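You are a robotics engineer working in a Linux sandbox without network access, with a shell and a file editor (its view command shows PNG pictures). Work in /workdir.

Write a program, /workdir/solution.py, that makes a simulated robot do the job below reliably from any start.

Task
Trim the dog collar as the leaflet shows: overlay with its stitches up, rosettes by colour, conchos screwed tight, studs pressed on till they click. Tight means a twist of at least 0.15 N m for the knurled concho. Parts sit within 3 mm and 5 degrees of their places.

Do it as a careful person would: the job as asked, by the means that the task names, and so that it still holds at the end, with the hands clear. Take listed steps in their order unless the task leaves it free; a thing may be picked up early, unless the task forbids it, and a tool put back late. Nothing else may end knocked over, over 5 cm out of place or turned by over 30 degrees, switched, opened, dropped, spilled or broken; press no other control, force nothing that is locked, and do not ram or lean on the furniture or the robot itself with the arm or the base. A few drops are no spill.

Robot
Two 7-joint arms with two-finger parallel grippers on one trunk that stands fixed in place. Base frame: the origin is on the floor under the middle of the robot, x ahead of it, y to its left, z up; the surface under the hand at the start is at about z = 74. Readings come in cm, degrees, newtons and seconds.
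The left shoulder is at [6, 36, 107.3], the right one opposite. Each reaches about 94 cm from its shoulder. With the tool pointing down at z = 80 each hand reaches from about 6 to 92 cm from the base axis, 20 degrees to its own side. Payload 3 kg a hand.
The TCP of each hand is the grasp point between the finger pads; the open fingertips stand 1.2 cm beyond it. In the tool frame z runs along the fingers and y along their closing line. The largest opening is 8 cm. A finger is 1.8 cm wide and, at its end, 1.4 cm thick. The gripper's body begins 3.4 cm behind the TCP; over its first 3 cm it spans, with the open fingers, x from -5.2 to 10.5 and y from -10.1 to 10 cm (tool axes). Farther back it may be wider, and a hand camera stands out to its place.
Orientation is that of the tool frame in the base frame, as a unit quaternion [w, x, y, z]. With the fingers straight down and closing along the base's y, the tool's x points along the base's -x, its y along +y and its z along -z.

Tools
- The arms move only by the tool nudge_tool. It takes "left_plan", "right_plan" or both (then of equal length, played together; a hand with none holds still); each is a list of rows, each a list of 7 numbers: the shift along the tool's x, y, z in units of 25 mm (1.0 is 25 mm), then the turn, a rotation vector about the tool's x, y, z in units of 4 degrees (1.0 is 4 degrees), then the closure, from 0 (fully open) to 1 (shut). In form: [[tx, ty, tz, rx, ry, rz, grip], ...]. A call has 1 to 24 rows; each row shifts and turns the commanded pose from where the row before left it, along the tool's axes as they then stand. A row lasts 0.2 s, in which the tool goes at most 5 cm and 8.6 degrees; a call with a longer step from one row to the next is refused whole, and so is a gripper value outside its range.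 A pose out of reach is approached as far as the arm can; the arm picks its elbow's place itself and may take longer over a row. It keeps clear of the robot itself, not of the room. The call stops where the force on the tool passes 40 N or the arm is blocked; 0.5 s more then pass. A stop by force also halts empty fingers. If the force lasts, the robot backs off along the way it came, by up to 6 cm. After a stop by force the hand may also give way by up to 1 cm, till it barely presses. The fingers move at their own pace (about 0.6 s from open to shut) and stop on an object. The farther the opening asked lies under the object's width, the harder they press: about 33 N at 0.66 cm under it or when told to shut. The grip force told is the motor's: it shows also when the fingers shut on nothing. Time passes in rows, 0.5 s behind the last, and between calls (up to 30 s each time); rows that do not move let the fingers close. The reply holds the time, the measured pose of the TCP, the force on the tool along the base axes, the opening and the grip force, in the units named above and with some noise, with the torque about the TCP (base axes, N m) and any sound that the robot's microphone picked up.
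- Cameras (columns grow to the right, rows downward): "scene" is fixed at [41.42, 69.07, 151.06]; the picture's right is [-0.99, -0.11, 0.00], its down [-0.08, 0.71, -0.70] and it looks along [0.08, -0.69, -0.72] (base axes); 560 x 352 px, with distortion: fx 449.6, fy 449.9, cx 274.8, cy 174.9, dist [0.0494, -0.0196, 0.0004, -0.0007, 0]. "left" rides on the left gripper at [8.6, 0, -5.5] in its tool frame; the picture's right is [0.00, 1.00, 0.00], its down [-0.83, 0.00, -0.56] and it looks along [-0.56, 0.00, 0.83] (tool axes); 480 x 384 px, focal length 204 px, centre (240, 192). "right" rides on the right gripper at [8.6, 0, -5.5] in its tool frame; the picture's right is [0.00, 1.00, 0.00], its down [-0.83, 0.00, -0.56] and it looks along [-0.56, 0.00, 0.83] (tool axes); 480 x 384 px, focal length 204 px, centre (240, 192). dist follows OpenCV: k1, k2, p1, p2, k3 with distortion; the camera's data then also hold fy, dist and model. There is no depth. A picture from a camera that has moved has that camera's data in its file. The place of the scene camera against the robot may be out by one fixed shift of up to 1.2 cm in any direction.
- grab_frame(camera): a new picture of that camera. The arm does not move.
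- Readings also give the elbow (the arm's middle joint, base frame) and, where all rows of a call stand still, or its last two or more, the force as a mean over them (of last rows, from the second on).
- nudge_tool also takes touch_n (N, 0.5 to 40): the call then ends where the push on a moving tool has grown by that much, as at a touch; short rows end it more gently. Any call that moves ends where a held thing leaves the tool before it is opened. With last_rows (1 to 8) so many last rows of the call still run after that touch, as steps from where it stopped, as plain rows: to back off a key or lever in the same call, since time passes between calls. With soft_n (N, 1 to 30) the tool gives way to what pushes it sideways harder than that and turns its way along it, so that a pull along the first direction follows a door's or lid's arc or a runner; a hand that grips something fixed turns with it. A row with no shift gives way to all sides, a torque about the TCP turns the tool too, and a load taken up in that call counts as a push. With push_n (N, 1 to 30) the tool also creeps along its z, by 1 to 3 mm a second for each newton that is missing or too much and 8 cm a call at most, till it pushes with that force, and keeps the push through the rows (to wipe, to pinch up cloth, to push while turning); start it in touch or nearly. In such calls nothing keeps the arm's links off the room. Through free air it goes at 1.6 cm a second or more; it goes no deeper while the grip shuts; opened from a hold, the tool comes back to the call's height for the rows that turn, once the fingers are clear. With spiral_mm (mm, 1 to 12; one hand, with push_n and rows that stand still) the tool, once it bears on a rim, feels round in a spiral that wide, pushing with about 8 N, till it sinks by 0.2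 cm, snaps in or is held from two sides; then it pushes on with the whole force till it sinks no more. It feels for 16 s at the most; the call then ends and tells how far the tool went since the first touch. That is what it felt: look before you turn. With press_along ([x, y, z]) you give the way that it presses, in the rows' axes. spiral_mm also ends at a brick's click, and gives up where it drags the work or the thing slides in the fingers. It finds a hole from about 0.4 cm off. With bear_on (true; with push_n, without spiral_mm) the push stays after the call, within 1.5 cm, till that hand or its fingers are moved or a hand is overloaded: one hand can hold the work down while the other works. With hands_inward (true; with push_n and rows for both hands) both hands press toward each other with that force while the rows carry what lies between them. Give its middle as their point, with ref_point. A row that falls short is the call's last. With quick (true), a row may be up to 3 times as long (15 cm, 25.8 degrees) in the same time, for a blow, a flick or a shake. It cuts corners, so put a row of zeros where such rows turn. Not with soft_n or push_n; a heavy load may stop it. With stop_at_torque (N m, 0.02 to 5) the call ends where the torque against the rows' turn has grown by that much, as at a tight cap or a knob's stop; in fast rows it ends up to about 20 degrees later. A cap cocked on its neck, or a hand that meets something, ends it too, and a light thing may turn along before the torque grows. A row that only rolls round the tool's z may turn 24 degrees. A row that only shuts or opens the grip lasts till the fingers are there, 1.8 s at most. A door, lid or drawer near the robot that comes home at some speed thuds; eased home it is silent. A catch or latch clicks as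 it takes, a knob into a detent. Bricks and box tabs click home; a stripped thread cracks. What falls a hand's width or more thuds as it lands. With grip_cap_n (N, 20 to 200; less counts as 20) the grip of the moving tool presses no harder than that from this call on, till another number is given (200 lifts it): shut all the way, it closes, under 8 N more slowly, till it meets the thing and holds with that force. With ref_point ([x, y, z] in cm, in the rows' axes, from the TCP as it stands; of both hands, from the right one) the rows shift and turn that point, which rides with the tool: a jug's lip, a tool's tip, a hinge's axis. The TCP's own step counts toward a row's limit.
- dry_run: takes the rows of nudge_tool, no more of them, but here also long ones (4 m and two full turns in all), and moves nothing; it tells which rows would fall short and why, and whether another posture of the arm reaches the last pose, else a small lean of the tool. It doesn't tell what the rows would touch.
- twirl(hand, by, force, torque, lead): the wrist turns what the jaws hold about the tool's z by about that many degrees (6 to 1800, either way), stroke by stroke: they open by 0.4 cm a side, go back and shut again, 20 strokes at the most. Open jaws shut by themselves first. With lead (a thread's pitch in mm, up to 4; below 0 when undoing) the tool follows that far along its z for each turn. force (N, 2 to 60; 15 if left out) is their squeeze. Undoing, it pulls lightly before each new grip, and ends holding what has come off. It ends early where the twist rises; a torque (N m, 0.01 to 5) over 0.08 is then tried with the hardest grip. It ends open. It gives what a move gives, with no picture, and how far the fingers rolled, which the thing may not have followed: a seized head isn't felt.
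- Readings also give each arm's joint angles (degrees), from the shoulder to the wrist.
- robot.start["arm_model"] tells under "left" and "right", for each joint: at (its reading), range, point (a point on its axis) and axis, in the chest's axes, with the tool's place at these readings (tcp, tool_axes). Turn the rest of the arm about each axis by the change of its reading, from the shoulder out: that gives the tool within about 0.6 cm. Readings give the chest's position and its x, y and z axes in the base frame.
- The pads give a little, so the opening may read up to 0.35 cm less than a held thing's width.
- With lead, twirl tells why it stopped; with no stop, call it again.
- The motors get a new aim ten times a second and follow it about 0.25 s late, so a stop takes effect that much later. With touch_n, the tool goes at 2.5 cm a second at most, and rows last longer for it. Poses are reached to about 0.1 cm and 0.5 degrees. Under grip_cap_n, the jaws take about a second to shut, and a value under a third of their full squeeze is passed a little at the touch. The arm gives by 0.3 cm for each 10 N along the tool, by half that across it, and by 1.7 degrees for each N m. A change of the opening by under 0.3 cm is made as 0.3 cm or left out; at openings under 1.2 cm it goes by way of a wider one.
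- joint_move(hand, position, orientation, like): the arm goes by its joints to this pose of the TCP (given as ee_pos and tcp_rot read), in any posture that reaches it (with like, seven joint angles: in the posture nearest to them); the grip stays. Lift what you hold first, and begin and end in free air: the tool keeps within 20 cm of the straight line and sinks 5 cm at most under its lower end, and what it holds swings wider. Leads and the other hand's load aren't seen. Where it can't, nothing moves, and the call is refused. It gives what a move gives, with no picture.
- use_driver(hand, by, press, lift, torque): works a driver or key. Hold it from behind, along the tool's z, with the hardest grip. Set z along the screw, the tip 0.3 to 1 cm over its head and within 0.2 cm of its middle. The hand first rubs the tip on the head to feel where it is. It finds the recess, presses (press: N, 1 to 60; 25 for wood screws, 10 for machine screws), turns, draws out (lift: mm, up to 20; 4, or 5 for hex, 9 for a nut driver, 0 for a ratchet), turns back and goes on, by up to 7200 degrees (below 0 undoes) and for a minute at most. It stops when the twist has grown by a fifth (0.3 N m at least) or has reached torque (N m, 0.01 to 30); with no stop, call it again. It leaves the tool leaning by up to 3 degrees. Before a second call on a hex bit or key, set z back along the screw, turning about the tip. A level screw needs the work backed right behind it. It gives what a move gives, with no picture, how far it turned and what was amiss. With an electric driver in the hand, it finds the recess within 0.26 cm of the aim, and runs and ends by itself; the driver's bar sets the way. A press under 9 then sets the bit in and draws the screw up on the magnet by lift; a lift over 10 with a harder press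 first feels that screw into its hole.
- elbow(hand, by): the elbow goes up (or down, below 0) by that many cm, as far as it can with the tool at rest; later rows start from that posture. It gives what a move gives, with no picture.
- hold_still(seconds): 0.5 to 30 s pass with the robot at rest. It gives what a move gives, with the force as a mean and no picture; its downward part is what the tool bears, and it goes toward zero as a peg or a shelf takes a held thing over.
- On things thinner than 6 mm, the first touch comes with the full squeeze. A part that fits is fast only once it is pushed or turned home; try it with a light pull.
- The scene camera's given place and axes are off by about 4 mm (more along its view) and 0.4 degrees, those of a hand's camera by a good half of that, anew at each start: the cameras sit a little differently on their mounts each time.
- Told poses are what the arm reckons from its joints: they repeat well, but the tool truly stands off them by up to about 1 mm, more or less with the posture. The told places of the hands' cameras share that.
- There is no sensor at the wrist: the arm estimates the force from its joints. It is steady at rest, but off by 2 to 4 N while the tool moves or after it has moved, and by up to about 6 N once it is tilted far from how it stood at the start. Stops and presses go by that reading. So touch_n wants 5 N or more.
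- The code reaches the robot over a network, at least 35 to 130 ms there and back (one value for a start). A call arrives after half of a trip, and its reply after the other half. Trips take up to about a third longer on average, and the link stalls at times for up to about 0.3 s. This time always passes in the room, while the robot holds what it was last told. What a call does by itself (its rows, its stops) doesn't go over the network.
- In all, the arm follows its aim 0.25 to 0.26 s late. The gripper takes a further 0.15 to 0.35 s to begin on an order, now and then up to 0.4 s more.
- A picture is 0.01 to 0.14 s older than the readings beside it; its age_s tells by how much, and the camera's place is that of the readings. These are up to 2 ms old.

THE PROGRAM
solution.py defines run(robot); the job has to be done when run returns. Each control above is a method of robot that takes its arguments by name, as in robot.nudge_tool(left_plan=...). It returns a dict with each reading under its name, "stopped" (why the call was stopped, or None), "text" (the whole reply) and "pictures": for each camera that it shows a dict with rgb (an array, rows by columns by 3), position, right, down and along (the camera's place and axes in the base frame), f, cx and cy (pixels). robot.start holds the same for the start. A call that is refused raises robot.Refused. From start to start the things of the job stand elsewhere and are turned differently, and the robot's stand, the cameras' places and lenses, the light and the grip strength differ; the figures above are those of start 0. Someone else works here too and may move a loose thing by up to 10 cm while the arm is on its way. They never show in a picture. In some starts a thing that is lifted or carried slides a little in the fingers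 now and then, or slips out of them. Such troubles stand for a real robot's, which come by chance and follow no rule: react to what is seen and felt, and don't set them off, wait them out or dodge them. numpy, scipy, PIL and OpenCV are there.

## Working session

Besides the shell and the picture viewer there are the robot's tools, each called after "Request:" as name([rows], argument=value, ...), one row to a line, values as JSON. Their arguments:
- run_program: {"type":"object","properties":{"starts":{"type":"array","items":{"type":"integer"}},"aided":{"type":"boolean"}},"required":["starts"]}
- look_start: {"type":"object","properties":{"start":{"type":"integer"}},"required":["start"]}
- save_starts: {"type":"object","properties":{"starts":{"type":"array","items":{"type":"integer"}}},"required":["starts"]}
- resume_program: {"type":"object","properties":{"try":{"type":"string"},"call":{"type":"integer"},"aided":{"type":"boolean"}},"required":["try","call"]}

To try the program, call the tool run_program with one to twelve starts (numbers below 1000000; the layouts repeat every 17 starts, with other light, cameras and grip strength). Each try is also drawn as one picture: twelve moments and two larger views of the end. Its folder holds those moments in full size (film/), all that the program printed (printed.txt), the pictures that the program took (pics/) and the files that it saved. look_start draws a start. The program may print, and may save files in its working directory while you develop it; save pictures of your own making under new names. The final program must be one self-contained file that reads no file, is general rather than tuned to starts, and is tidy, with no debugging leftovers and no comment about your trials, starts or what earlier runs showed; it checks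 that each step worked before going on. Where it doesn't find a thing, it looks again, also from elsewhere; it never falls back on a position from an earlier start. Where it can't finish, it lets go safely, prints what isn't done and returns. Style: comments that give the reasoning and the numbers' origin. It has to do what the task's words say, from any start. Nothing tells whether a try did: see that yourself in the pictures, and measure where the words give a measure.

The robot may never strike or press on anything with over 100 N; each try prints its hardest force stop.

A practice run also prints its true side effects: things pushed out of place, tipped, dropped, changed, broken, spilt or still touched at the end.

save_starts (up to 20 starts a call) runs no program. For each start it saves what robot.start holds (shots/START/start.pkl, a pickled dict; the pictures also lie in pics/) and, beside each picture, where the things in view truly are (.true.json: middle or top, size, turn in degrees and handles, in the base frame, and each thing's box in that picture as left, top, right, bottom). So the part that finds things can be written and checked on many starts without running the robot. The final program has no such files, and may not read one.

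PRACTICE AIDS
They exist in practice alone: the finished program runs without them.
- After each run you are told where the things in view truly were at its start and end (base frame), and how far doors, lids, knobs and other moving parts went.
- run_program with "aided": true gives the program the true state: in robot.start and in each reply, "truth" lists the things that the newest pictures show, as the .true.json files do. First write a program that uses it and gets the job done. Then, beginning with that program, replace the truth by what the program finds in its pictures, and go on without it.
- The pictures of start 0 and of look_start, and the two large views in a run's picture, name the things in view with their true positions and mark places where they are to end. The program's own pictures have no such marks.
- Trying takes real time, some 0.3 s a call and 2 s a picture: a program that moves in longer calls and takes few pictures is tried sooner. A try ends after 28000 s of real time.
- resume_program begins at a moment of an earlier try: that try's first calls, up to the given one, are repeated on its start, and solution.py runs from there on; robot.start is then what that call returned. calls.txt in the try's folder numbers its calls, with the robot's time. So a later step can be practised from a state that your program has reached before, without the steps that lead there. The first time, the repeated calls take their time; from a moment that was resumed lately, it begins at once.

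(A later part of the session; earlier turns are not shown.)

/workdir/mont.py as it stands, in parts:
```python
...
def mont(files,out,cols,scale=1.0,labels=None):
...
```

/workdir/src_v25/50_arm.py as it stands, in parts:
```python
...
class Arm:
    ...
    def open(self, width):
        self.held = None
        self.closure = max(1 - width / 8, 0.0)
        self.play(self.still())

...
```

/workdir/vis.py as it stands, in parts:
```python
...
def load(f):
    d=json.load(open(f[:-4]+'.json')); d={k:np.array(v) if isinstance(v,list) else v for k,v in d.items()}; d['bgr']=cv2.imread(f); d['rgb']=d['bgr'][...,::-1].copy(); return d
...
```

Request:
run_program(starts=[238,239,243,250])

```text
start 238: the program ran to its end; ended at 1698 s after 1043 calls; force stops 0; side effects: none; picture: runs/029_start238/film.png
truly, at the start (base frame, cm): overlay strap middle [69.7, 1.5, 76.3], turned -90.0 degrees; teal leather rosette middle [64.0, 23.5, 76.4], turned -90.0 degrees; red leather rosette middle [64.0, -12.5, 76.4], turned -90.0 degrees; cream leather rosette middle [64.0, -20.5, 76.4], turned -90.0 degrees; red leather rosette middle [64.0, 15.5, 76.4], turned -90.0 degrees; teal leather rosette middle [64.0, 7.5, 76.4], turned -90.0 degrees; knurled concho middle [46.6, 29.5, 76.1], turned 14.0 degrees; knurled concho middle [48.8, 21.5, 76.1], turned -82.0 degrees; knurled concho middle [47.8, 12.7, 76.1], turned 148.0 degrees; knurled concho middle [36.1, 18.4, 74.7], turned 6.0 degrees; knurled concho middle [37.4, 7.2, 75.2], turned -47.0 degrees; brass stud middle [46.7, -3.8, 76.0], turned -57.0 degrees; brass stud middle [50.0, -11.5, 76.0], turned 90.0 degrees; brass stud middle [50.0, -16.5, 76.0], turned 90.0 degrees; brass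 stud middle [39.3, -5.4, 76.0], turned 14.0 degrees; brass stud middle [43.9, -13.1, 76.0], turned 75.0 degrees
truly, at the end (base frame, cm): overlay strap middle [57.1, 1.5, 76.0], turned -90.0 degrees; teal leather rosette middle [57.1, -11.4, 76.4], turned -90.0 degrees; red leather rosette middle [57.1, -4.9, 76.4], turned -91.0 degrees; cream leather rosette middle [57.0, 1.5, 76.4], turned -89.0 degrees; red leather rosette middle [57.1, 7.8, 76.4], turned -91.0 degrees; teal leather rosette middle [57.1, 14.2, 76.4], turned -88.0 degrees; knurled concho middle [57.1, 1.5, 77.3], turned 2.0 degrees; knurled concho middle [57.1, -4.9, 77.3], turned -95.0 degrees; knurled concho middle [57.1, -11.3, 77.3], turned 140.0 degrees; knurled concho middle [57.1, 7.9, 77.3], turned -171.0 degrees; knurled concho middle [57.1, 14.3, 77.3], turned -38.0 degrees; brass stud middle [57.1, 17.5, 76.8], turned -59.0 degrees; brass stud middle [57.1, 11.1, 76.8], turned 90.0 degrees; brass stud middle [57.1, -1.7, 76.8], turned 90.0 degrees; brass stud middle [57.1, -8.1, 76.8], turned 15.0 degrees; brass stud middle [57.1, 4.7, 76.8], turned 71.0 degrees
The collar is trimmed.

start 239: the program ran to its end; ended at 1160 s after 680 calls; force stops 2, the hardest at 40 N; side effects: none; picture: runs/029_start239/film.png
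truly, at the start (base frame, cm): overlay strap middle [69.7, 1.5, 76.3], turned -90.0 degrees; teal leather rosette middle [64.0, 23.5, 76.4], turned -90.0 degrees; red leather rosette middle [64.0, -12.5, 76.4], turned -90.0 degrees; cream leather rosette middle [64.0, -20.5, 76.4], turned -90.0 degrees; red leather rosette middle [64.0, 15.5, 76.4], turned -90.0 degrees; teal leather rosette middle [64.0, 7.5, 76.4], turned -90.0 degrees; knurled concho middle [46.0, 22.2, 76.1], turned -18.0 degrees; knurled concho middle [48.8, 15.8, 76.1], turned 44.0 degrees; knurled concho middle [49.1, 6.9, 76.1], turned -148.0 degrees; knurled concho middle [40.4, 19.4, 76.1], turned -84.0 degrees; knurled concho middle [37.4, 13.4, 75.3], turned 52.0 degrees; brass stud middle [51.7, -3.7, 76.0], turned -87.0 degrees; brass stud middle [47.5, -12.1, 76.0], turned -59.0 degrees; brass stud middle [52.1, -16.7, 76.0], turned 99.0 degrees; brass stud middle [41.4, -4.5, 76.0], turned 90.0 degrees; brass stud middle [44.5, -11.5, 76.0], turned 90.0 degrees
truly, at the end (base frame, cm): overlay strap middle [52.5, 2.6, 76.5], turned -77.0 degrees; teal leather rosette middle [55.6, -9.8, 76.8], turned -79.0 degrees; red leather rosette middle [54.0, -3.6, 76.8], turned -76.0 degrees; cream leather rosette middle [52.5, 2.6, 76.8], turned -76.0 degrees; red leather rosette middle [51.1, 8.8, 76.8], turned -77.0 degrees; teal leather rosette middle [49.7, 15.1, 76.8], turned -78.0 degrees; knurled concho middle [52.6, 2.6, 77.7], turned -18.0 degrees; knurled concho middle [54.0, -3.6, 77.7], turned 49.0 degrees; knurled concho middle [55.5, -9.9, 77.7], turned -141.0 degrees; knurled concho middle [51.1, 8.8, 77.7], turned -82.0 degrees; knurled concho middle [49.6, 15.1,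 78.0], turned 24.0 degrees; brass stud middle [47.7, -3.3, 76.0], turned -82.0 degrees; brass stud middle [44.2, -12.0, 76.0], turned -54.0 degrees; brass stud middle [49.2, -16.2, 76.0], turned 103.0 degrees; brass stud middle [41.2, -11.7, 76.0], turned 95.0 degrees; dog collar middle [52.7, 2.0, 76.7], turned -77.0 degrees
Once more: the concho doesn't go on its post.
Once more: the left arm was stopped: stopped in row 2 (left hand): the force on the tool passed its limit at 40 N (the readings are from after the stop); the commanded pose is now the measured one.
Once more: the left arm was stopped: stopped in row 2 (left hand): the force on the tool passed its limit at 40 N (the readings are from after the stop); the commanded pose is now the measured one.
Not finished: the conchos, the studs. The reason: the collar is no longer in its place.

start 243: the program ran to its end; ended at 1597 s after 963 calls; force stops 0; side effects: none; picture: runs/029_start243/film.png
truly, at the start (base frame, cm): overlay strap middle [64.7, 1.5, 76.3], turned -90.0 degrees; teal leather rosette middle [59.0, 23.5, 76.4], turned -90.0 degrees; red leather rosette middle [59.0, -12.5, 76.4], turned -90.0 degrees; cream leather rosette middle [59.0, -20.5, 76.4], turned -90.0 degrees; red leather rosette middle [59.0, 15.5, 76.4], turned -90.0 degrees; teal leather rosette middle [59.0, 7.5, 76.4], turned -90.0 degrees; knurled concho middle [45.7, 31.0, 76.1], turned -113.0 degrees; knurled concho middle [41.5, 16.6, 76.1], turned 86.0 degrees; knurled concho middle [46.3, 11.5, 76.1], turned 54.0 degrees; knurled concho middle [32.5, 17.9, 75.2], turned 81.0 degrees; knurled concho middle [34.9, 12.1, 76.1], turned 78.0 degrees; brass stud middle [45.0, -6.5,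 76.0], turned 90.0 degrees; brass stud middle [43.4, -11.3, 76.0], turned 9.0 degrees; brass stud middle [45.0, -16.5, 76.0], turned 90.0 degrees; brass stud middle [39.5, -16.5, 76.0], turned 90.0 degrees; collar board middle [50.5, 1.5, 75.3], turned -90.0 degrees
truly, at the end (base frame, cm): overlay strap middle [52.0, 1.5, 76.0], turned -90.0 degrees; teal leather rosette middle [52.0, -11.3, 76.4], turned -90.0 degrees; red leather rosette middle [52.0, -4.9, 76.4], turned -89.0 degrees; knurled concho middle [52.0, -4.9, 77.3], turned 78.0 degrees; knurled concho middle [52.0, -11.3, 77.3], turned 70.0 degrees; brass stud middle [52.0, -8.1, 76.8], turned 25.0 degrees; brass stud middle [52.0, -14.5, 76.8], turned 63.0 degrees; dog collar middle [52.0, 0.9, 76.3], turned -90.0 degrees; collar board middle [50.5, 1.5, 75.3], turned -90.0 degrees; collar leaflet middle [81.6, -1.3, 87.3], turned -90.0 degrees
The collar is trimmed.

start 250: the program ran to its end; ended at 1707 s after 1038 calls; force stops 0; side effects: none; picture: runs/029_start250/film.png
truly, at the start (base frame, cm): overlay strap middle [64.7, 6.5, 76.3], turned -90.0 degrees; teal leather rosette middle [59.0, 28.5, 76.4], turned -90.0 degrees; red leather rosette middle [59.0, -7.5, 76.4], turned -90.0 degrees; cream leather rosette middle [59.0, -15.5, 76.4], turned -90.0 degrees; red leather rosette middle [59.0, 20.5, 76.4], turned -90.0 degrees; teal leather rosette middle [59.0, 12.5, 76.4], turned -90.0 degrees; knurled concho middle [45.0, 28.5, 76.1], turned 90.0 degrees; knurled concho middle [46.0, 19.1, 76.1], turned -156.0 degrees; knurled concho middle [44.9, 13.8, 76.1], turned 128.0 degrees; knurled concho middle [37.0, 21.0, 76.1], turned 18.0 degrees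; knurled concho middle [30.1, 13.9, 74.7], turned 157.0 degrees; brass stud middle [45.0, -1.5, 76.0], turned 90.0 degrees; brass stud middle [46.4, -8.1, 76.0], turned 62.0 degrees; brass stud middle [45.0, -11.5, 76.0], turned 90.0 degrees; brass stud middle [35.2, -4.8, 76.0], turned -62.0 degrees; brass stud middle [39.4, -10.0, 76.0], turned 1.0 degrees
truly, at the end (base frame, cm): overlay strap middle [52.0, 6.5, 76.0], turned -90.0 degrees; teal leather rosette middle [51.9, -6.3, 76.4], turned -89.0 degrees; red leather rosette middle [52.0, 0.1, 76.4], turned -90.0 degrees; cream leather rosette middle [52.0, 6.5, 76.4], turned -91.0 degrees; red leather rosette middle [52.0, 12.9, 76.4], turned -92.0 degrees; teal leather rosette middle [52.0, 19.2, 76.4], turned -90.0 degrees; knurled concho middle [52.0, 12.8, 77.3], turned 80.0 degrees; knurled concho middle [52.0, 0.0, 77.3], turned -112.0 degrees; knurled concho middle [52.0, -6.4, 77.3], turned 115.0 degrees; knurled concho middle [52.0, 6.4, 77.3], turned 8.0 degrees; knurled concho middle [52.0, 19.2, 77.3], turned 9.0 degrees; brass stud middle [52.0, 22.4, 76.8], turned 82.0 degrees; brass stud middle [52.0, 16.0, 76.8], turned 138.0 degrees; brass stud middle [52.0, 3.2, 76.8], turned 135.0 degrees; brass stud middle [52.0, 9.6, 76.8], turned -64.0 degrees; brass stud middle [52.0, -9.6, 76.8], turned 0.0 degrees
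Once more: no loose stud lies where one was seen.
The collar is trimmed.
```

```bash
cd /workdir && ls runs/029_start239 && ls runs/029_start239/pics | tail -40 && head -5 runs/029_start239/calls.txt && tail -90 runs/029_start239/calls.txt | cut -c1-260
```

```text
calls.txt
film
film.png
pics
printed.txt
solution.py
578_left.json
578_left.png
588_left.json
588_left.png
622_left.json
622_left.png
625_left.json
625_left.png
628_left.json
628_left.png
631_left.json
631_left.png
634_left.json
634_left.png
638_left.json
638_left.png
641_left.json
641_left.png
648_left.json
648_left.png
666_left.json
666_left.png
669_left.json
669_left.png
672_left.json
672_left.png
678_left.json
678_left.png
688_left.json
688_left.png
718_left.json
718_left.png
722_left.json
722_left.png
725_left.json
725_left.png
729_left.json
729_left.png
733_left.json
733_left.png
1 1.3 s nudge_tool
2 3.0 s nudge_tool
3 5.0 s nudge_tool
4 5.7 s nudge_tool
5 5.8 s grab_frame
591 1062.3 s nudge_tool
592 1063.1 s nudge_tool
593 1063.1 s grab_frame
594 1064.0 s nudge_tool
595 1065.8 s nudge_tool
596 1066.9 s nudge_tool
597 1068.3 s nudge_tool
598 1069.2 s nudge_tool
599 1069.3 s dry_run
600 1070.4 s nudge_tool
601 1072.3 s nudge_tool
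602 1073.5 s nudge_tool
603 1076.7 s nudge_tool
604 1077.8 s nudge_tool
605 1079.0 s nudge_tool
606 1080.3 s nudge_tool
607 1081.3 s nudge_tool
608 1084.4 s nudge_tool
609 1085.2 s nudge_tool
610 1086.7 s nudge_tool
611 1086.8 s grab_frame
612 1087.7 s nudge_tool
613 1088.5 s nudge_tool
614 1088.5 s grab_frame
615 1089.5 s nudge_tool
616 1090.4 s nudge_tool
617 1090.4 s grab_frame
618 1091.7 s dry_run
619 1092.4 s nudge_tool
620 1093.2 s nudge_tool
621 1094.5 s nudge_tool
622 1095.3 s nudge_tool
623 1095.3 s grab_frame
624 1096.1 s nudge_tool
625 1097.8 s nudge_tool
626 1099.0 s nudge_tool
627 1100.3 s nudge_tool
628 1101.3 s nudge_tool
629 1102.4 s nudge_tool
630 1104.4 s nudge_tool
631 1105.1 s nudge_tool
632 1105.9 s nudge_tool
633 1105.9 s grab_frame
634 1106.9 s nudge_tool
635 1107.8 s nudge_tool
636 1109.0 s nudge_tool
637 1111.1 s nudge_tool
638 1117.1 s nudge_tool
639 1118.1 s nudge_tool
640 1118.1 s dry_run
641 1118.9 s nudge_tool
642 1120.0 s nudge_tool
643 1121.1 s nudge_tool
644 1122.1 s nudge_tool
645 1122.1 s dry_run
646 1122.9 s nudge_tool
647 1123.6 s nudge_tool
648 1124.7 s nudge_tool
649 1125.7 s nudge_tool
650 1125.8 s dry_run
651 1126.5 s nudge_tool
652 1127.3 s nudge_tool
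653 1128.2 s nudge_tool
654 1129.6 s nudge_tool
655 1130.6 s nudge_tool
656 1131.7 s nudge_tool
657 1133.1 s nudge_tool
658 1134.2 s nudge_tool
659 1135.4 s nudge_tool
660 1138.4 s nudge_tool
661 1139.6 s nudge_tool
662 1139.6 s grab_frame
663 1142.0 s nudge_tool
664 1144.9 s nudge_tool
665 1145.7 s nudge_tool
666 1145.7 s grab_frame
667 1146.9 s nudge_tool
668 1147.7 s nudge_tool
669 1147.7 s grab_frame
670 1149.0 s nudge_tool
671 1150.4 s nudge_tool
672 1151.1 s nudge_tool
673 1151.2 s grab_frame
674 1152.5 s nudge_tool
675 1153.9 s nudge_tool
676 1154.6 s nudge_tool
677 1154.7 s grab_frame
678 1156.2 s nudge_tool
679 1157.0 s nudge_tool
680 1159.9 s nudge_tool
```

View /workdir/runs/029_start239/film.png

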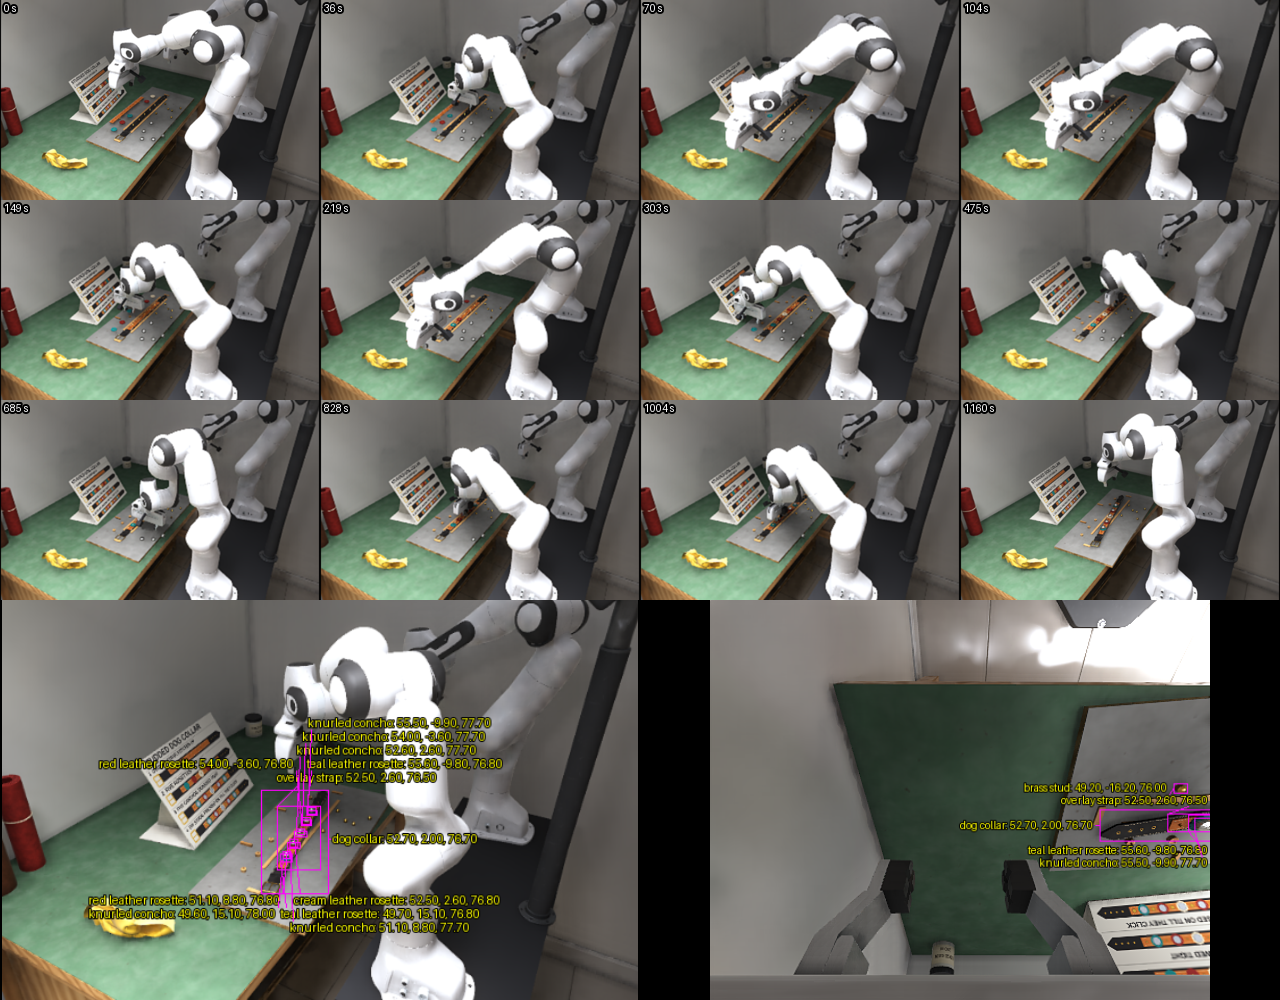

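```bash
cd /workdir && cat dev_log.py dev_tail.py; cat mont.py | head -30; ls runs/029_start239/pics/*.png | tail -14; for n in 669 672 678 688 718; do python3 -c "
import json;d=json.load(open('runs/029_start239/pics/${n}_left.json'));print($n,{k:d[k] for k in d if k in ('position','along','right')})"; done
```

```text
# ======== dev only ========
import sys, time
np.set_printoptions(precision=2, suppress=True, linewidth=200)
def devlog():
    sys.stdout = open("log.txt", "w", buffering=1)
def tell(arm, tag):
    L = arm.reply
    extra = [l for l in L['text'].split('\n') if not l.split(':')[0] in L and not l.startswith(('left_', 'right_', 'chest', 'truth'))]
    print('t%.0f' % L['t'], arm.name[0], tag, arm.reading('ee_pos'), 'F', arm.reading('force'), 'w', arm.reading('grip_width'), arm.reading('grasp_force'), 'stop', L['stopped'], L.get('heard', ''), extra or '')
def _wrap(cls, name, after=None):
    f = getattr(cls, name)
    def g(self, *a, **k):
        r = f(self, *a, **k)
        after(self, r, a, k)
        return r
    setattr(cls, name, g)
TRUTH = {}
def _near(p, word=''):
    c = [t for t in TRUTH.get('last', []) if word in t['name']]
    if not c: return ''
    t = min(c, key=lambda t: np.linalg.norm(np.array(t['centre']) - p)); return f"TRUE {t['name'][:8]} d={np.array(t['centre']) - p} tilt {t['tilt']} yaw {t['yaw']}"
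class Spy:
    def __init__(s, r): s.r = r; s.start = r.start; s.Refused = r.Refused; s.n = 0
    def __getattr__(s, k):
        def f(**kw):
            s.n += 1; rep = getattr(s.r, k)(**kw)
            if k == 'grab_frame':
                TRUTH['last'] = rep.get('truth', []); TRUTH['pic'] = s.n
            if k in ('twirl', 'joint_move') or rep.get('heard') or 'spiral_mm' in kw or (k != 'dry_run' and rep.get('stopped') and 'as much as was asked' not in rep['stopped']):
                h = kw.get('hand') or ('left' if 'left_plan' in kw else 'right')
                extra = [l for l in rep['text'].split('\n') if not l.startswith(('left', 'right', 'chest', 'truth', 't:'))]
                if k == 'twirl': extra.append(rep.get('fingers rolled', 'NOKEY'))
                print(f"   #{s.n} {k} t{rep['t']:.0f}", rep[h + '_ee_pos'], 'F', rep[h + '_force'], 'w', rep[h + '_grip_width'], extra)
            return rep
        return f
def _p(job, *a): print(f"#{job.robot.n} t{job.arm.reply['t']:.0f} {time.strftime('%M:%S')} {job.arm.name[0]}", *a)
_wrap(Job, 'calibrate', lambda j, r, a, k: _p(j, 'cal', a[0].correction, 'mid %.2f' % a[0].middle, a[0].bench.collar[:3, 3], 'yaw %.2f' % heading(a[0].bench.collar[:3, 0])))
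_wrap(Job, 'read_colours', lambda j, r, a, k: _p(j, 'colours', j.colours))
_wrap(Job, 'survey', lambda j, r, a, k: _p(j, 'loose', ' '.join('%s(%d,%d)%.1f' % (p.kind[:3], *j.arm.bench.local(p.centre)[:2].round(), p.likeness) for p in j.loose)))
_wrap(Job, 'inspect', lambda j, r, a, k: _p(j, 'inspect', a[0].kind, r[0].centre, 'tilt %.0f hd %.0f' % (angle_between(r[0].axis, UP), heading(r[0].axis)), np.array([likeness(KINDS[a[0].kind].shape, v, r[0]) for v in r[1]]), _near(r[0].centre)))
def _gr(arm, r, a, k):
    _p(JOB[0], 'pick', arm.held.centre, arm.held.axis, 'yaw %.0f pitch %.0f' % (arm.yaw_of(arm.tool), np.degrees(np.arcsin(arm.tool[2, 0]))), 'w', arm.held_width, arm.reading('grasp_force'), 'j56', arm.reading('joint angles')[4:6])
JOB = []
_wrap(Arm, 'grasp', _gr)
_wrap(Job, 'put_down', lambda j, r, a, k: _p(j, 'put_down', j.loose[-1].centre, 'pitch %.0f' % np.degrees(np.arcsin(j.arm.tool[2, 0])), 'j56', j.arm.reading('joint angles')[4:6]))
_wrap(Job, 'see_collar', lambda j, r, a, k: j.arm.held and TRUTH.update(held=(j.arm.bench.local(j.collar[:3, 3]), _near(apply(j.arm.tool, j.arm.held.centre)))))
_wrap(Job, 'thread_on', lambda j, r, a, k: _p(j, 'thread', r, 'sunk %.2f of %.2f' % (a[0][2, 3] - j.arm.tool[2, 3], a[1]), 'col', *TRUTH.get('held', [])))
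LIK = []
_lik = likeness
def likeness(*a, **k):
    r = _lik(*a, **k); LIK.append(round(float(r), 2)); return r
_gu = Job.gap_under
def _gu2(self, *a):
    LIK.clear(); return _gu(self, *a)
Job.gap_under = _gu2
_wrap(Job, 'gap_under', lambda j, r, a, k: _p(j, 'sat', a[1], r and '%.2f' % r, LIK, _near(j.post(a[1], MOUNTS[a[0]].seat + a[0].height / 2))))
_wrap(Job, 'mount_overlay', lambda j, r, a, k: _p(j, 'overlay', _near(j.post(0, 0.15), 'overlay')))
def work(job):
    job.prepare(); job.lay_overlay(); job.set_rosettes(); job.screw_conchos(); job.press_studs()
def run(robot):
    import traceback
    devlog()
    job = Job(Spy(robot)); JOB.append(job)
    try: work(job); print('ALL DONE')
    except Exception: print(traceback.format_exc())
    job.withdraw()
    print(job.arm.reply['t'], file=sys.__stdout__)
import sys,cv2,numpy as np
def mont(files,out,cols,scale=1.0,labels=None):
    ims=[cv2.imread(f) if isinstance(f,str) else f for f in files]
    ims=[cv2.resize(i,None,fx=scale,fy=scale,interpolation=cv2.INTER_CUBIC) for i in ims]
    h=max(i.shape[0] for i in ims);w=max(i.shape[1] for i in ims)
    rows=(len(ims)+cols-1)//cols
    M=np.zeros((rows*h,cols*w,3),np.uint8)
    for k,i in enumerate(ims):
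        if labels: cv2.putText(i,str(labels[k]),(4,16),0,0.55,(0,255,255),2)
        M[k//cols*h:k//cols*h+i.shape[0],k%cols*w:k%cols*w+i.shape[1]]=i
    cv2.imwrite(out,M)
if __name__=='__main__':
    mont(sys.argv[4:],sys.argv[1],int(sys.argv[2]),float(sys.argv[3]),labels=[f.split('/')[-1] for f in sys.argv[4:]])
runs/029_start239/pics/634_left.png
runs/029_start239/pics/638_left.png
runs/029_start239/pics/641_left.png
runs/029_start239/pics/648_left.png
runs/029_start239/pics/666_left.png
runs/029_start239/pics/669_left.png
runs/029_start239/pics/672_left.png
runs/029_start239/pics/678_left.png
runs/029_start239/pics/688_left.png
runs/029_start239/pics/718_left.png
runs/029_start239/pics/722_left.png
runs/029_start239/pics/725_left.png
runs/029_start239/pics/729_left.png
runs/029_start239/pics/733_left.png
669 {'position': [39.41, 19.87, 86.51], 'right': [1.0, -0.0031, 0.0008], 'along': [-0.001, -0.561, -0.8278]}
672 {'position': [47.52, 19.89, 86.48], 'right': [1.0, -0.0034, 0.0009], 'along': [-0.0011, -0.561, -0.8279]}
678 {'position': [43.51, 21.8, 85.83], 'right': [1.0, -0.0034, -0.0062], 'along': [-0.007, -0.5647, -0.8252]}
688 {'position': [56.88, 22.68, 86.07], 'right': [1.0, -0.0038, 0.0016], 'along': [-0.0008, -0.5605, -0.8282]}
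718 {'position': [37.75, 14.88, 99.98], 'right': [-0.0015, 1.0, -0.002], 'along': [0.56, -0.0008, -0.8285]}
```

```bash
cd /workdir && python3 mont.py view/a.png 2 1.4 runs/029_start239/pics/{678,688,718,722}_left.png
```

```text
(no output)
```

View /workdir/view/a.png

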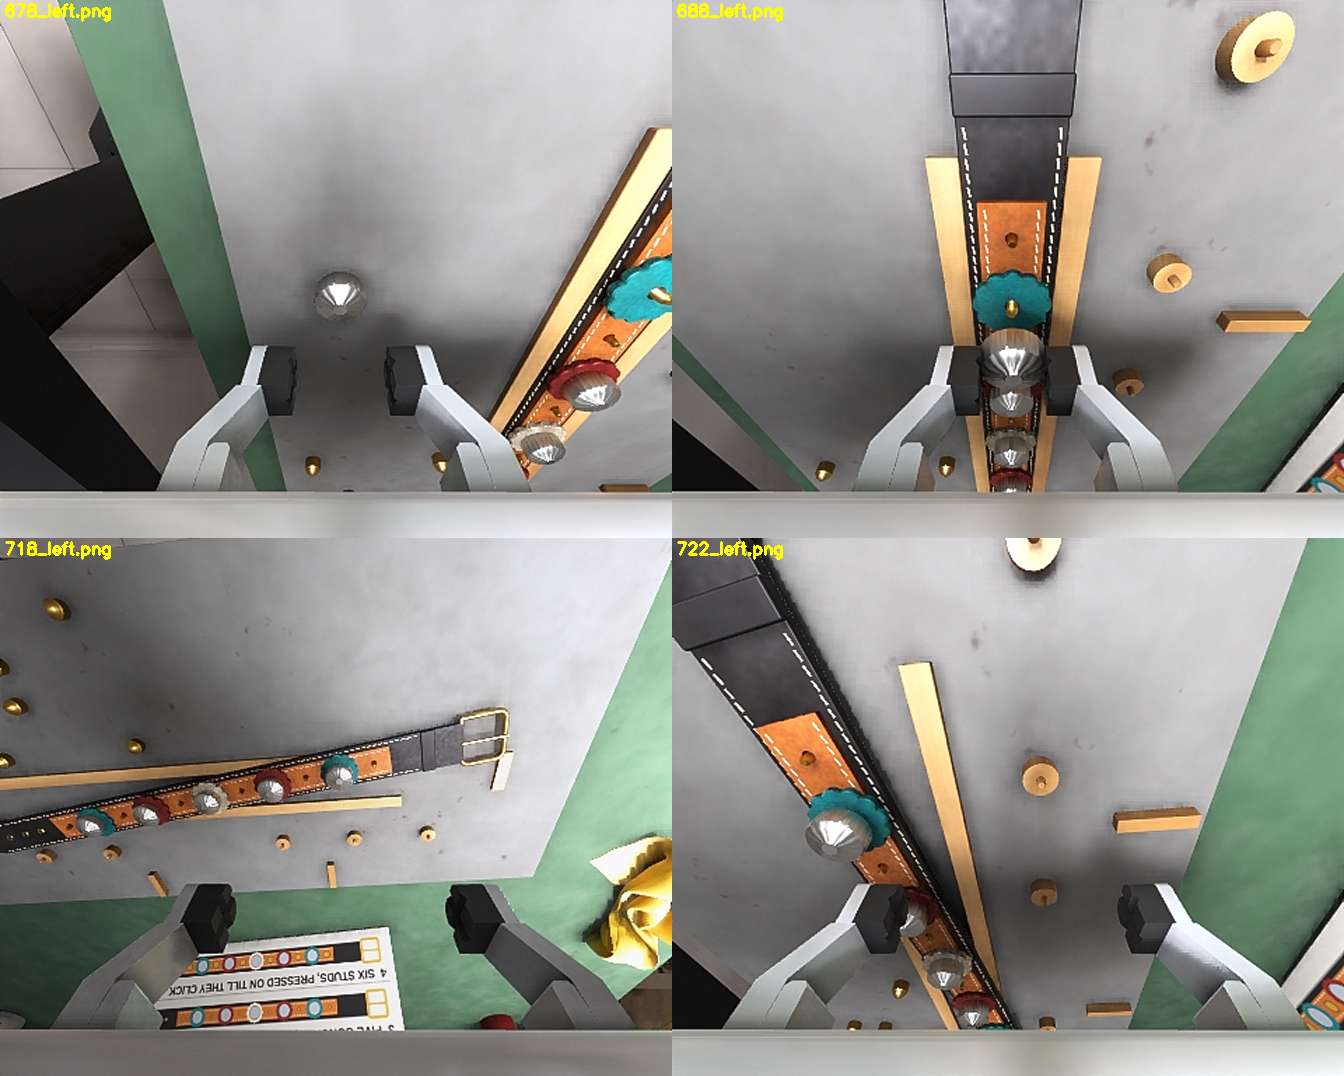

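```bash
cd /workdir && python3 - <<'EOF'
import json,glob,numpy as np
for f in sorted(glob.glob('runs/029_start239/pics/*.json')):
    d=json.load(open(f)); n=int(f.split('/')[-1][:3])
    if n>300 and abs(d['position'][0]-56.9)<0.5 and d['position'][2]<86.5: print(n,d['position'],d['along'])
EOF
cat > x_print.py <<'EOF'
def run(robot):
    print(robot.start['text'])
EOF
cp x_print.py solution.py
```

```text
325 [56.86, -2.91, 85.77] [-0.0004, -0.5594, -0.8289]
336 [56.88, -2.75, 85.61] [-0.0018, -0.5626, -0.8268]
364 [56.86, -2.93, 86.04] [-0.0006, -0.5611, -0.8278]
436 [56.93, 3.47, 86.12] [0.0, -0.5587, -0.8294]
507 [56.97, 9.91, 86.07] [-0.0002, -0.5607, -0.828]
578 [56.89, 16.32, 86.06] [-0.0033, -0.5583, -0.8296]
688 [56.88, 22.68, 86.07] [-0.0008, -0.5605, -0.8282]
```

```bash
cd /workdir && python3 - <<'EOF'
import cv2
from mont import mont
ns=[364,436,507,578,688]
mont([cv2.imread(f'runs/029_start239/pics/{n}_left.png')[170:320,180:305] for n in ns],'view/a.png',5,2.6,labels=ns)
EOF
```

```text
(no output)
```

View /workdir/view/a.png

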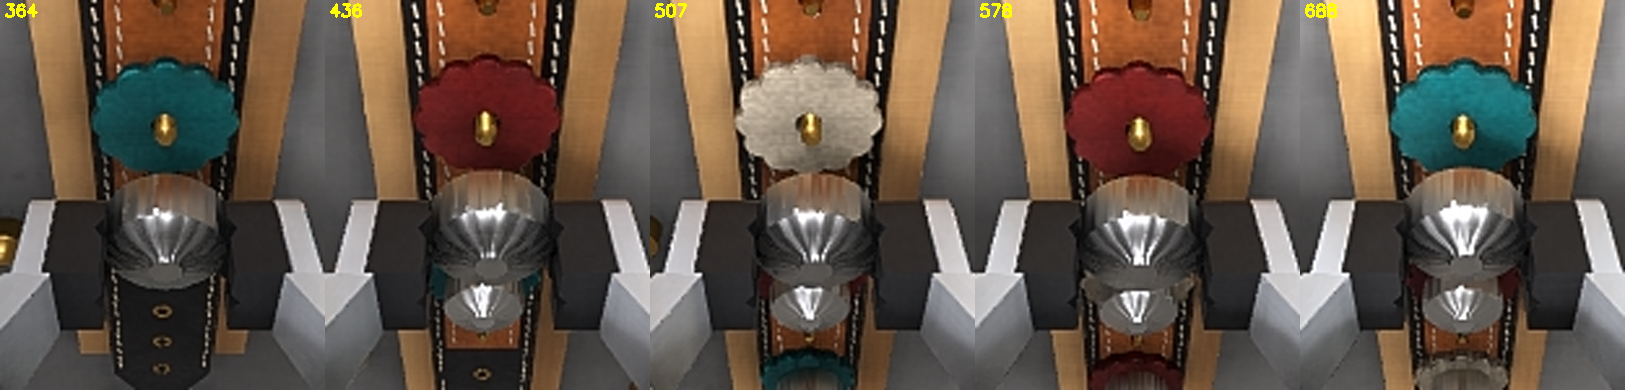

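Request:
resume_program(try="029_start239", call=637, aided=true)

```text
start 239: the program ran to its end; ended at 1111 s after 0 calls; force stops 0; side effects: collar concho4 is still touched; picture: runs/030_start239/film.png
truly, at the start (base frame, cm): overlay strap middle [69.7, 1.5, 76.3], turned -90.0 degrees; teal leather rosette middle [64.0, 23.5, 76.4], turned -90.0 degrees; red leather rosette middle [64.0, -12.5, 76.4], turned -90.0 degrees; cream leather rosette middle [64.0, -20.5, 76.4], turned -90.0 degrees; red leather rosette middle [64.0, 15.5, 76.4], turned -90.0 degrees; teal leather rosette middle [64.0, 7.5, 76.4], turned -90.0 degrees; knurled concho middle [46.0, 22.2, 76.1], turned -18.0 degrees; knurled concho middle [48.8, 15.8, 76.1], turned 44.0 degrees; knurled concho middle [49.1, 6.9, 76.1], turned -148.0 degrees; knurled concho middle [40.4, 19.4, 76.1], turned -84.0 degrees; knurled concho middle [37.4, 13.4, 75.3], turned 52.0 degrees; brass stud middle [51.7, -3.7, 76.0], turned -87.0 degrees; brass stud middle [47.5, -12.1, 76.0], turned -59.0 degrees; brass stud middle [52.1, -16.7, 76.0], turned 99.0 degrees; brass stud middle [41.4, -4.5, 76.0], turned 90.0 degrees; brass stud middle [44.5, -11.5, 76.0], turned 90.0 degrees
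truly, at the end (base frame, cm): overlay strap middle [56.9, 1.5, 76.0], turned -90.0 degrees; teal leather rosette middle [56.9, -11.3, 76.4], turned -91.0 degrees; red leather rosette middle [56.9, -4.9, 76.4], turned -90.0 degrees; cream leather rosette middle [56.9, 1.5, 76.4], turned -90.0 degrees; red leather rosette middle [57.0, 7.9, 76.4], turned -90.0 degrees; teal leather rosette middle [56.9, 14.3, 76.4], turned -91.0 degrees; knurled concho middle [57.0, 1.5, 77.3], turned -31.0 degrees; knurled concho middle [57.0, -4.9, 77.3], turned 36.0 degrees; knurled concho middle [57.0, -11.3, 77.3], turned -155.0 degrees; knurled concho middle [57.0, 7.9, 77.3], turned -95.0 degrees; knurled concho middle [56.9, 14.3, 77.6], turned 34.0 degrees; brass stud middle [51.7, -3.7, 76.0], turned -87.0 degrees; brass stud middle [47.5, -12.1, 76.0], turned -59.0 degrees; brass stud middle [52.1, -16.7, 76.0], turned 99.0 degrees; brass stud middle [41.4, -4.5, 76.0], turned 90.0 degrees; brass stud middle [44.5, -11.5, 76.0], turned 90.0 degrees
t: 1111.1
left_ee_pos: [56.95, 14.14, 78.43]
left_tcp_rot: [0.003, 0.708, 0.706, 0.001]
left_force: [-0.2, 1.9, 6.5]
left_ft_torque: [0.05, 0.41, 0.05]
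left_grip_width: 2.24
left_grasp_force: 40.7
left_joint angles: [3.6, 31.9, 17.8, 124.4, -21.3, 26.3, -52.2]
left_elbow: [29.09, 32.02, 130.0]
right_ee_pos: [40.03, -52.27, 100.15]
right_tcp_rot: [-0.001, -0.002, 1.0, -0.001]
right_force: [-1.4, 0.0, 0.1]
right_ft_torque: [-0.03, 0.0, -0.07]
right_grip_width: 4.38
right_grasp_force: 0.0
right_joint angles: [-14.6, -25.0, -11.2, 154.9, -6.4, 49.9, -20.8]
right_elbow: [-0.21, -36.01, 139.41]
left joints allow a turn about the tool's z of: [180.0, -220.0]
chest position: [-0.0, 0.0, 107.3]
chest axes: [[1.0, 0.0, 0.0001], [0.0, 1.0, 0.0], [-0.0001, 0.0, 1.0]]
```

Request:
resume_program(try="029_start239", call=638, aided=true)

```text
start 239: the program ran to its end; ended at 1117 s after 0 calls; force stops 0; side effects: collar concho4 is still touched; picture: runs/031_start239/film.png
truly, at the start (base frame, cm): overlay strap middle [69.7, 1.5, 76.3], turned -90.0 degrees; teal leather rosette middle [64.0, 23.5, 76.4], turned -90.0 degrees; red leather rosette middle [64.0, -12.5, 76.4], turned -90.0 degrees; cream leather rosette middle [64.0, -20.5, 76.4], turned -90.0 degrees; red leather rosette middle [64.0, 15.5, 76.4], turned -90.0 degrees; teal leather rosette middle [64.0, 7.5, 76.4], turned -90.0 degrees; knurled concho middle [46.0, 22.2, 76.1], turned -18.0 degrees; knurled concho middle [48.8, 15.8, 76.1], turned 44.0 degrees; knurled concho middle [49.1, 6.9, 76.1], turned -148.0 degrees; knurled concho middle [40.4, 19.4, 76.1], turned -84.0 degrees; knurled concho middle [37.4, 13.4, 75.3], turned 52.0 degrees; brass stud middle [51.7, -3.7, 76.0], turned -87.0 degrees; brass stud middle [47.5, -12.1, 76.0], turned -59.0 degrees; brass stud middle [52.1, -16.7, 76.0], turned 99.0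 degrees; brass stud middle [41.4, -4.5, 76.0], turned 90.0 degrees; brass stud middle [44.5, -11.5, 76.0], turned 90.0 degrees
truly, at the end (base frame, cm): overlay strap middle [56.9, 1.5, 76.1], turned -90.0 degrees; teal leather rosette middle [56.9, -11.3, 76.4], turned -92.0 degrees; red leather rosette middle [56.9, -4.9, 76.4], turned -90.0 degrees; cream leather rosette middle [56.9, 1.5, 76.4], turned -90.0 degrees; red leather rosette middle [57.0, 7.9, 76.4], turned -90.0 degrees; teal leather rosette middle [56.9, 14.3, 76.4], turned -91.0 degrees; knurled concho middle [56.9, 1.5, 77.3], turned -31.0 degrees; knurled concho middle [56.9, -4.9, 77.3], turned 36.0 degrees; knurled concho middle [56.9, -11.3, 77.3], turned -155.0 degrees; knurled concho middle [56.9, 7.9, 77.3], turned -95.0 degrees; knurled concho middle [56.9, 14.3, 77.6], turned 33.0 degrees; brass stud middle [51.7, -3.7, 76.0], turned -87.0 degrees; brass stud middle [52.1, -16.7, 76.0], turned 99.0 degrees; brass stud middle [41.4, -4.5, 76.0], turned 90.0 degrees; brass stud middle [41.0, -17.0, 76.0], turned -57.0 degrees; collar board middle [55.5, 1.5, 75.3], turned -90.0 degrees
t: 1117.1
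left_ee_pos: [56.9, 14.16, 78.46]
left_tcp_rot: [0.009, 0.708, 0.706, 0.004]
left_force: [1.5, 0.0, 1.0]
left_mean force: [0.6, 1.93, 7.73]
left_ft_torque: [0.03, 0.3, 0.01]
left_grip_width: 2.24
left_grasp_force: 40.9
left_joint angles: [3.6, 31.6, 17.6, 125.1, -21.7, 25.0, -51.8]
left_elbow: [29.0, 31.98, 130.1]
right_ee_pos: [40.05, -52.25, 100.15]
right_tcp_rot: [-0.001, -0.002, 1.0, -0.001]
right_force: [-1.2, 0.0, 0.0]
right_mean force: [-1.34, 0.01, -0.01]
right_ft_torque: [-0.05, -0.02, -0.07]
right_grip_width: 4.38
right_grasp_force: 0.0
right_joint angles: [-14.5, -25.0, -11.1, 154.9, -6.4, 49.9, -20.8]
right_elbow: [-0.2, -36.0, 139.41]
left joints allow a turn about the tool's z of: [180.0, -230.0]
the left tool went since the first touch: [-0.05, 0.02, 0.03]
chest position: [0.01, 0.0, 107.3]
chest axes: [[1.0, 0.0001, 0.0], [-0.0001, 1.0, 0.0], [0.0, 0.0, 1.0]]
stopped in row 3 (left hand): it sank and bears again, or is held from two sides; the commanded pose is now the measured one
```

```bash
cd /workdir; grep -h "nudge_tool t" runs/*/log.txt | grep -i -E "spiral|felt|feel|sank|sides|rim" | sed -E 's/.*w [0-9.]+ //' | sed -E 's/[0-9]+\.[0-9]+/N/g' | sort | uniq -c | sort -rn | head -20; sed -n 1,60p src/30_shape.py
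```

```text
     28 (left hand): it sank and bears again, or is held from two sides; the commanded pose is now the measured one']
     16 (right hand): it sank and bears again, or is held from two sides; the commanded pose is now the measured one']
# ---------------------------------------------------------------- round parts
def axes_about(axis):
    first = unit(np.cross(axis, UP if abs(axis[2]) < 0.9 else (1, 0, 0)))
    return np.array([first, np.cross(axis, first), axis])


class Shape:
    """A turned part as a mesh whose edges are matched to the edges in pictures.

    The profile runs as (radius, height, sharp) from the middle of the underside to the middle of
    the top. A mesh edge shows where it is sharp and faces the camera, or is part of the outline.
    """

    def __init__(self, profile, fluted=(), sides=24):
        self.radius = max(r for r, _, _ in profile)
        self.height = max(h for _, h, _ in profile)
        wall = [h for r, h, _ in profile if r == self.radius]
        self.waist = np.mean(wall) - self.height / 2          # the middle of the wall, where it is gripped
        self.corners = np.array([(r, h - self.height / 2) for r, h, _ in profile])
        angles = np.arange(sides) * 2 * np.pi / sides
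        half = np.pi / sides

        def ring(r, h, offset=0.0):
            return np.column_stack([r * np.cos(angles + offset), r * np.sin(angles + offset), np.full(sides, h)])

        steps = np.diff([p[:2] for p in profile], axis=0)
        normals = unit(np.column_stack([steps[:, 1], -steps[:, 0]]))
        edges = []            # rows of: middle, extent, the two faces' normals, weight if no outline
        for i, (r, h, sharp) in enumerate(profile[1:-1]):
            edges.append((ring(r, h), ring(2 * half * r, 0, np.pi / 2), ring(*normals[i]), ring(*normals[i + 1]),
                          sharp))
        for i, (step, normal) in enumerate(zip(steps, normals)):
            count = int(np.ceil(np.hypot(*step) / 0.3)) if step[1] else 0
            for k in range(count):
                r, h = profile[i][:2] + step * (k + 0.5) / count
                edges.append((ring(r, h), ring(*step / count), ring(*normal, -half), ring(*normal, half),
                              FLUTE_WEIGHT * (i in fluted)))
        self.middles, self.extents, self.faces_a, self.faces_b = (np.vstack([e[k] for e in edges]) for k in range(4))
        self.middles[:, 2] -= self.height / 2
        self.weights = np.repeat([e[4] for e in edges], sides)

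    def underside(self, axis):
        """How far the lowest point lies below the centre."""
        return (self.corners @ (np.hypot(axis[0], axis[1]), -axis[2])).max()

    def clearance(self, centre, axis, ground):
        """The least height of the part over the ground; below zero where it would cut into it."""
        points = centre + self.middles @ axes_about(axis)
        return (points[:, 2] - ground(points)).min()

    def edges(self, view, centre, axis):
        """The edges that show: their pixels, their lengths, and their directions as in edge_field."""
        axes = axes_about(axis)
        to_eye = axes @ (view.eye - centre) - self.middles
        front_a, front_b = (self.faces_a * to_eye).sum(1) > 0, (self.faces_b * to_eye).sum(1) > 0
        weights = np.where(front_a != front_b, 1.0, self.weights * front_a)
        shown = weights > 0
        points = centre + self.middles[shown] @ axes
        pixels = view.project(points)
        extents = view.project(points + 0.01 * self.extents[shown] @ axes) - pixels
```

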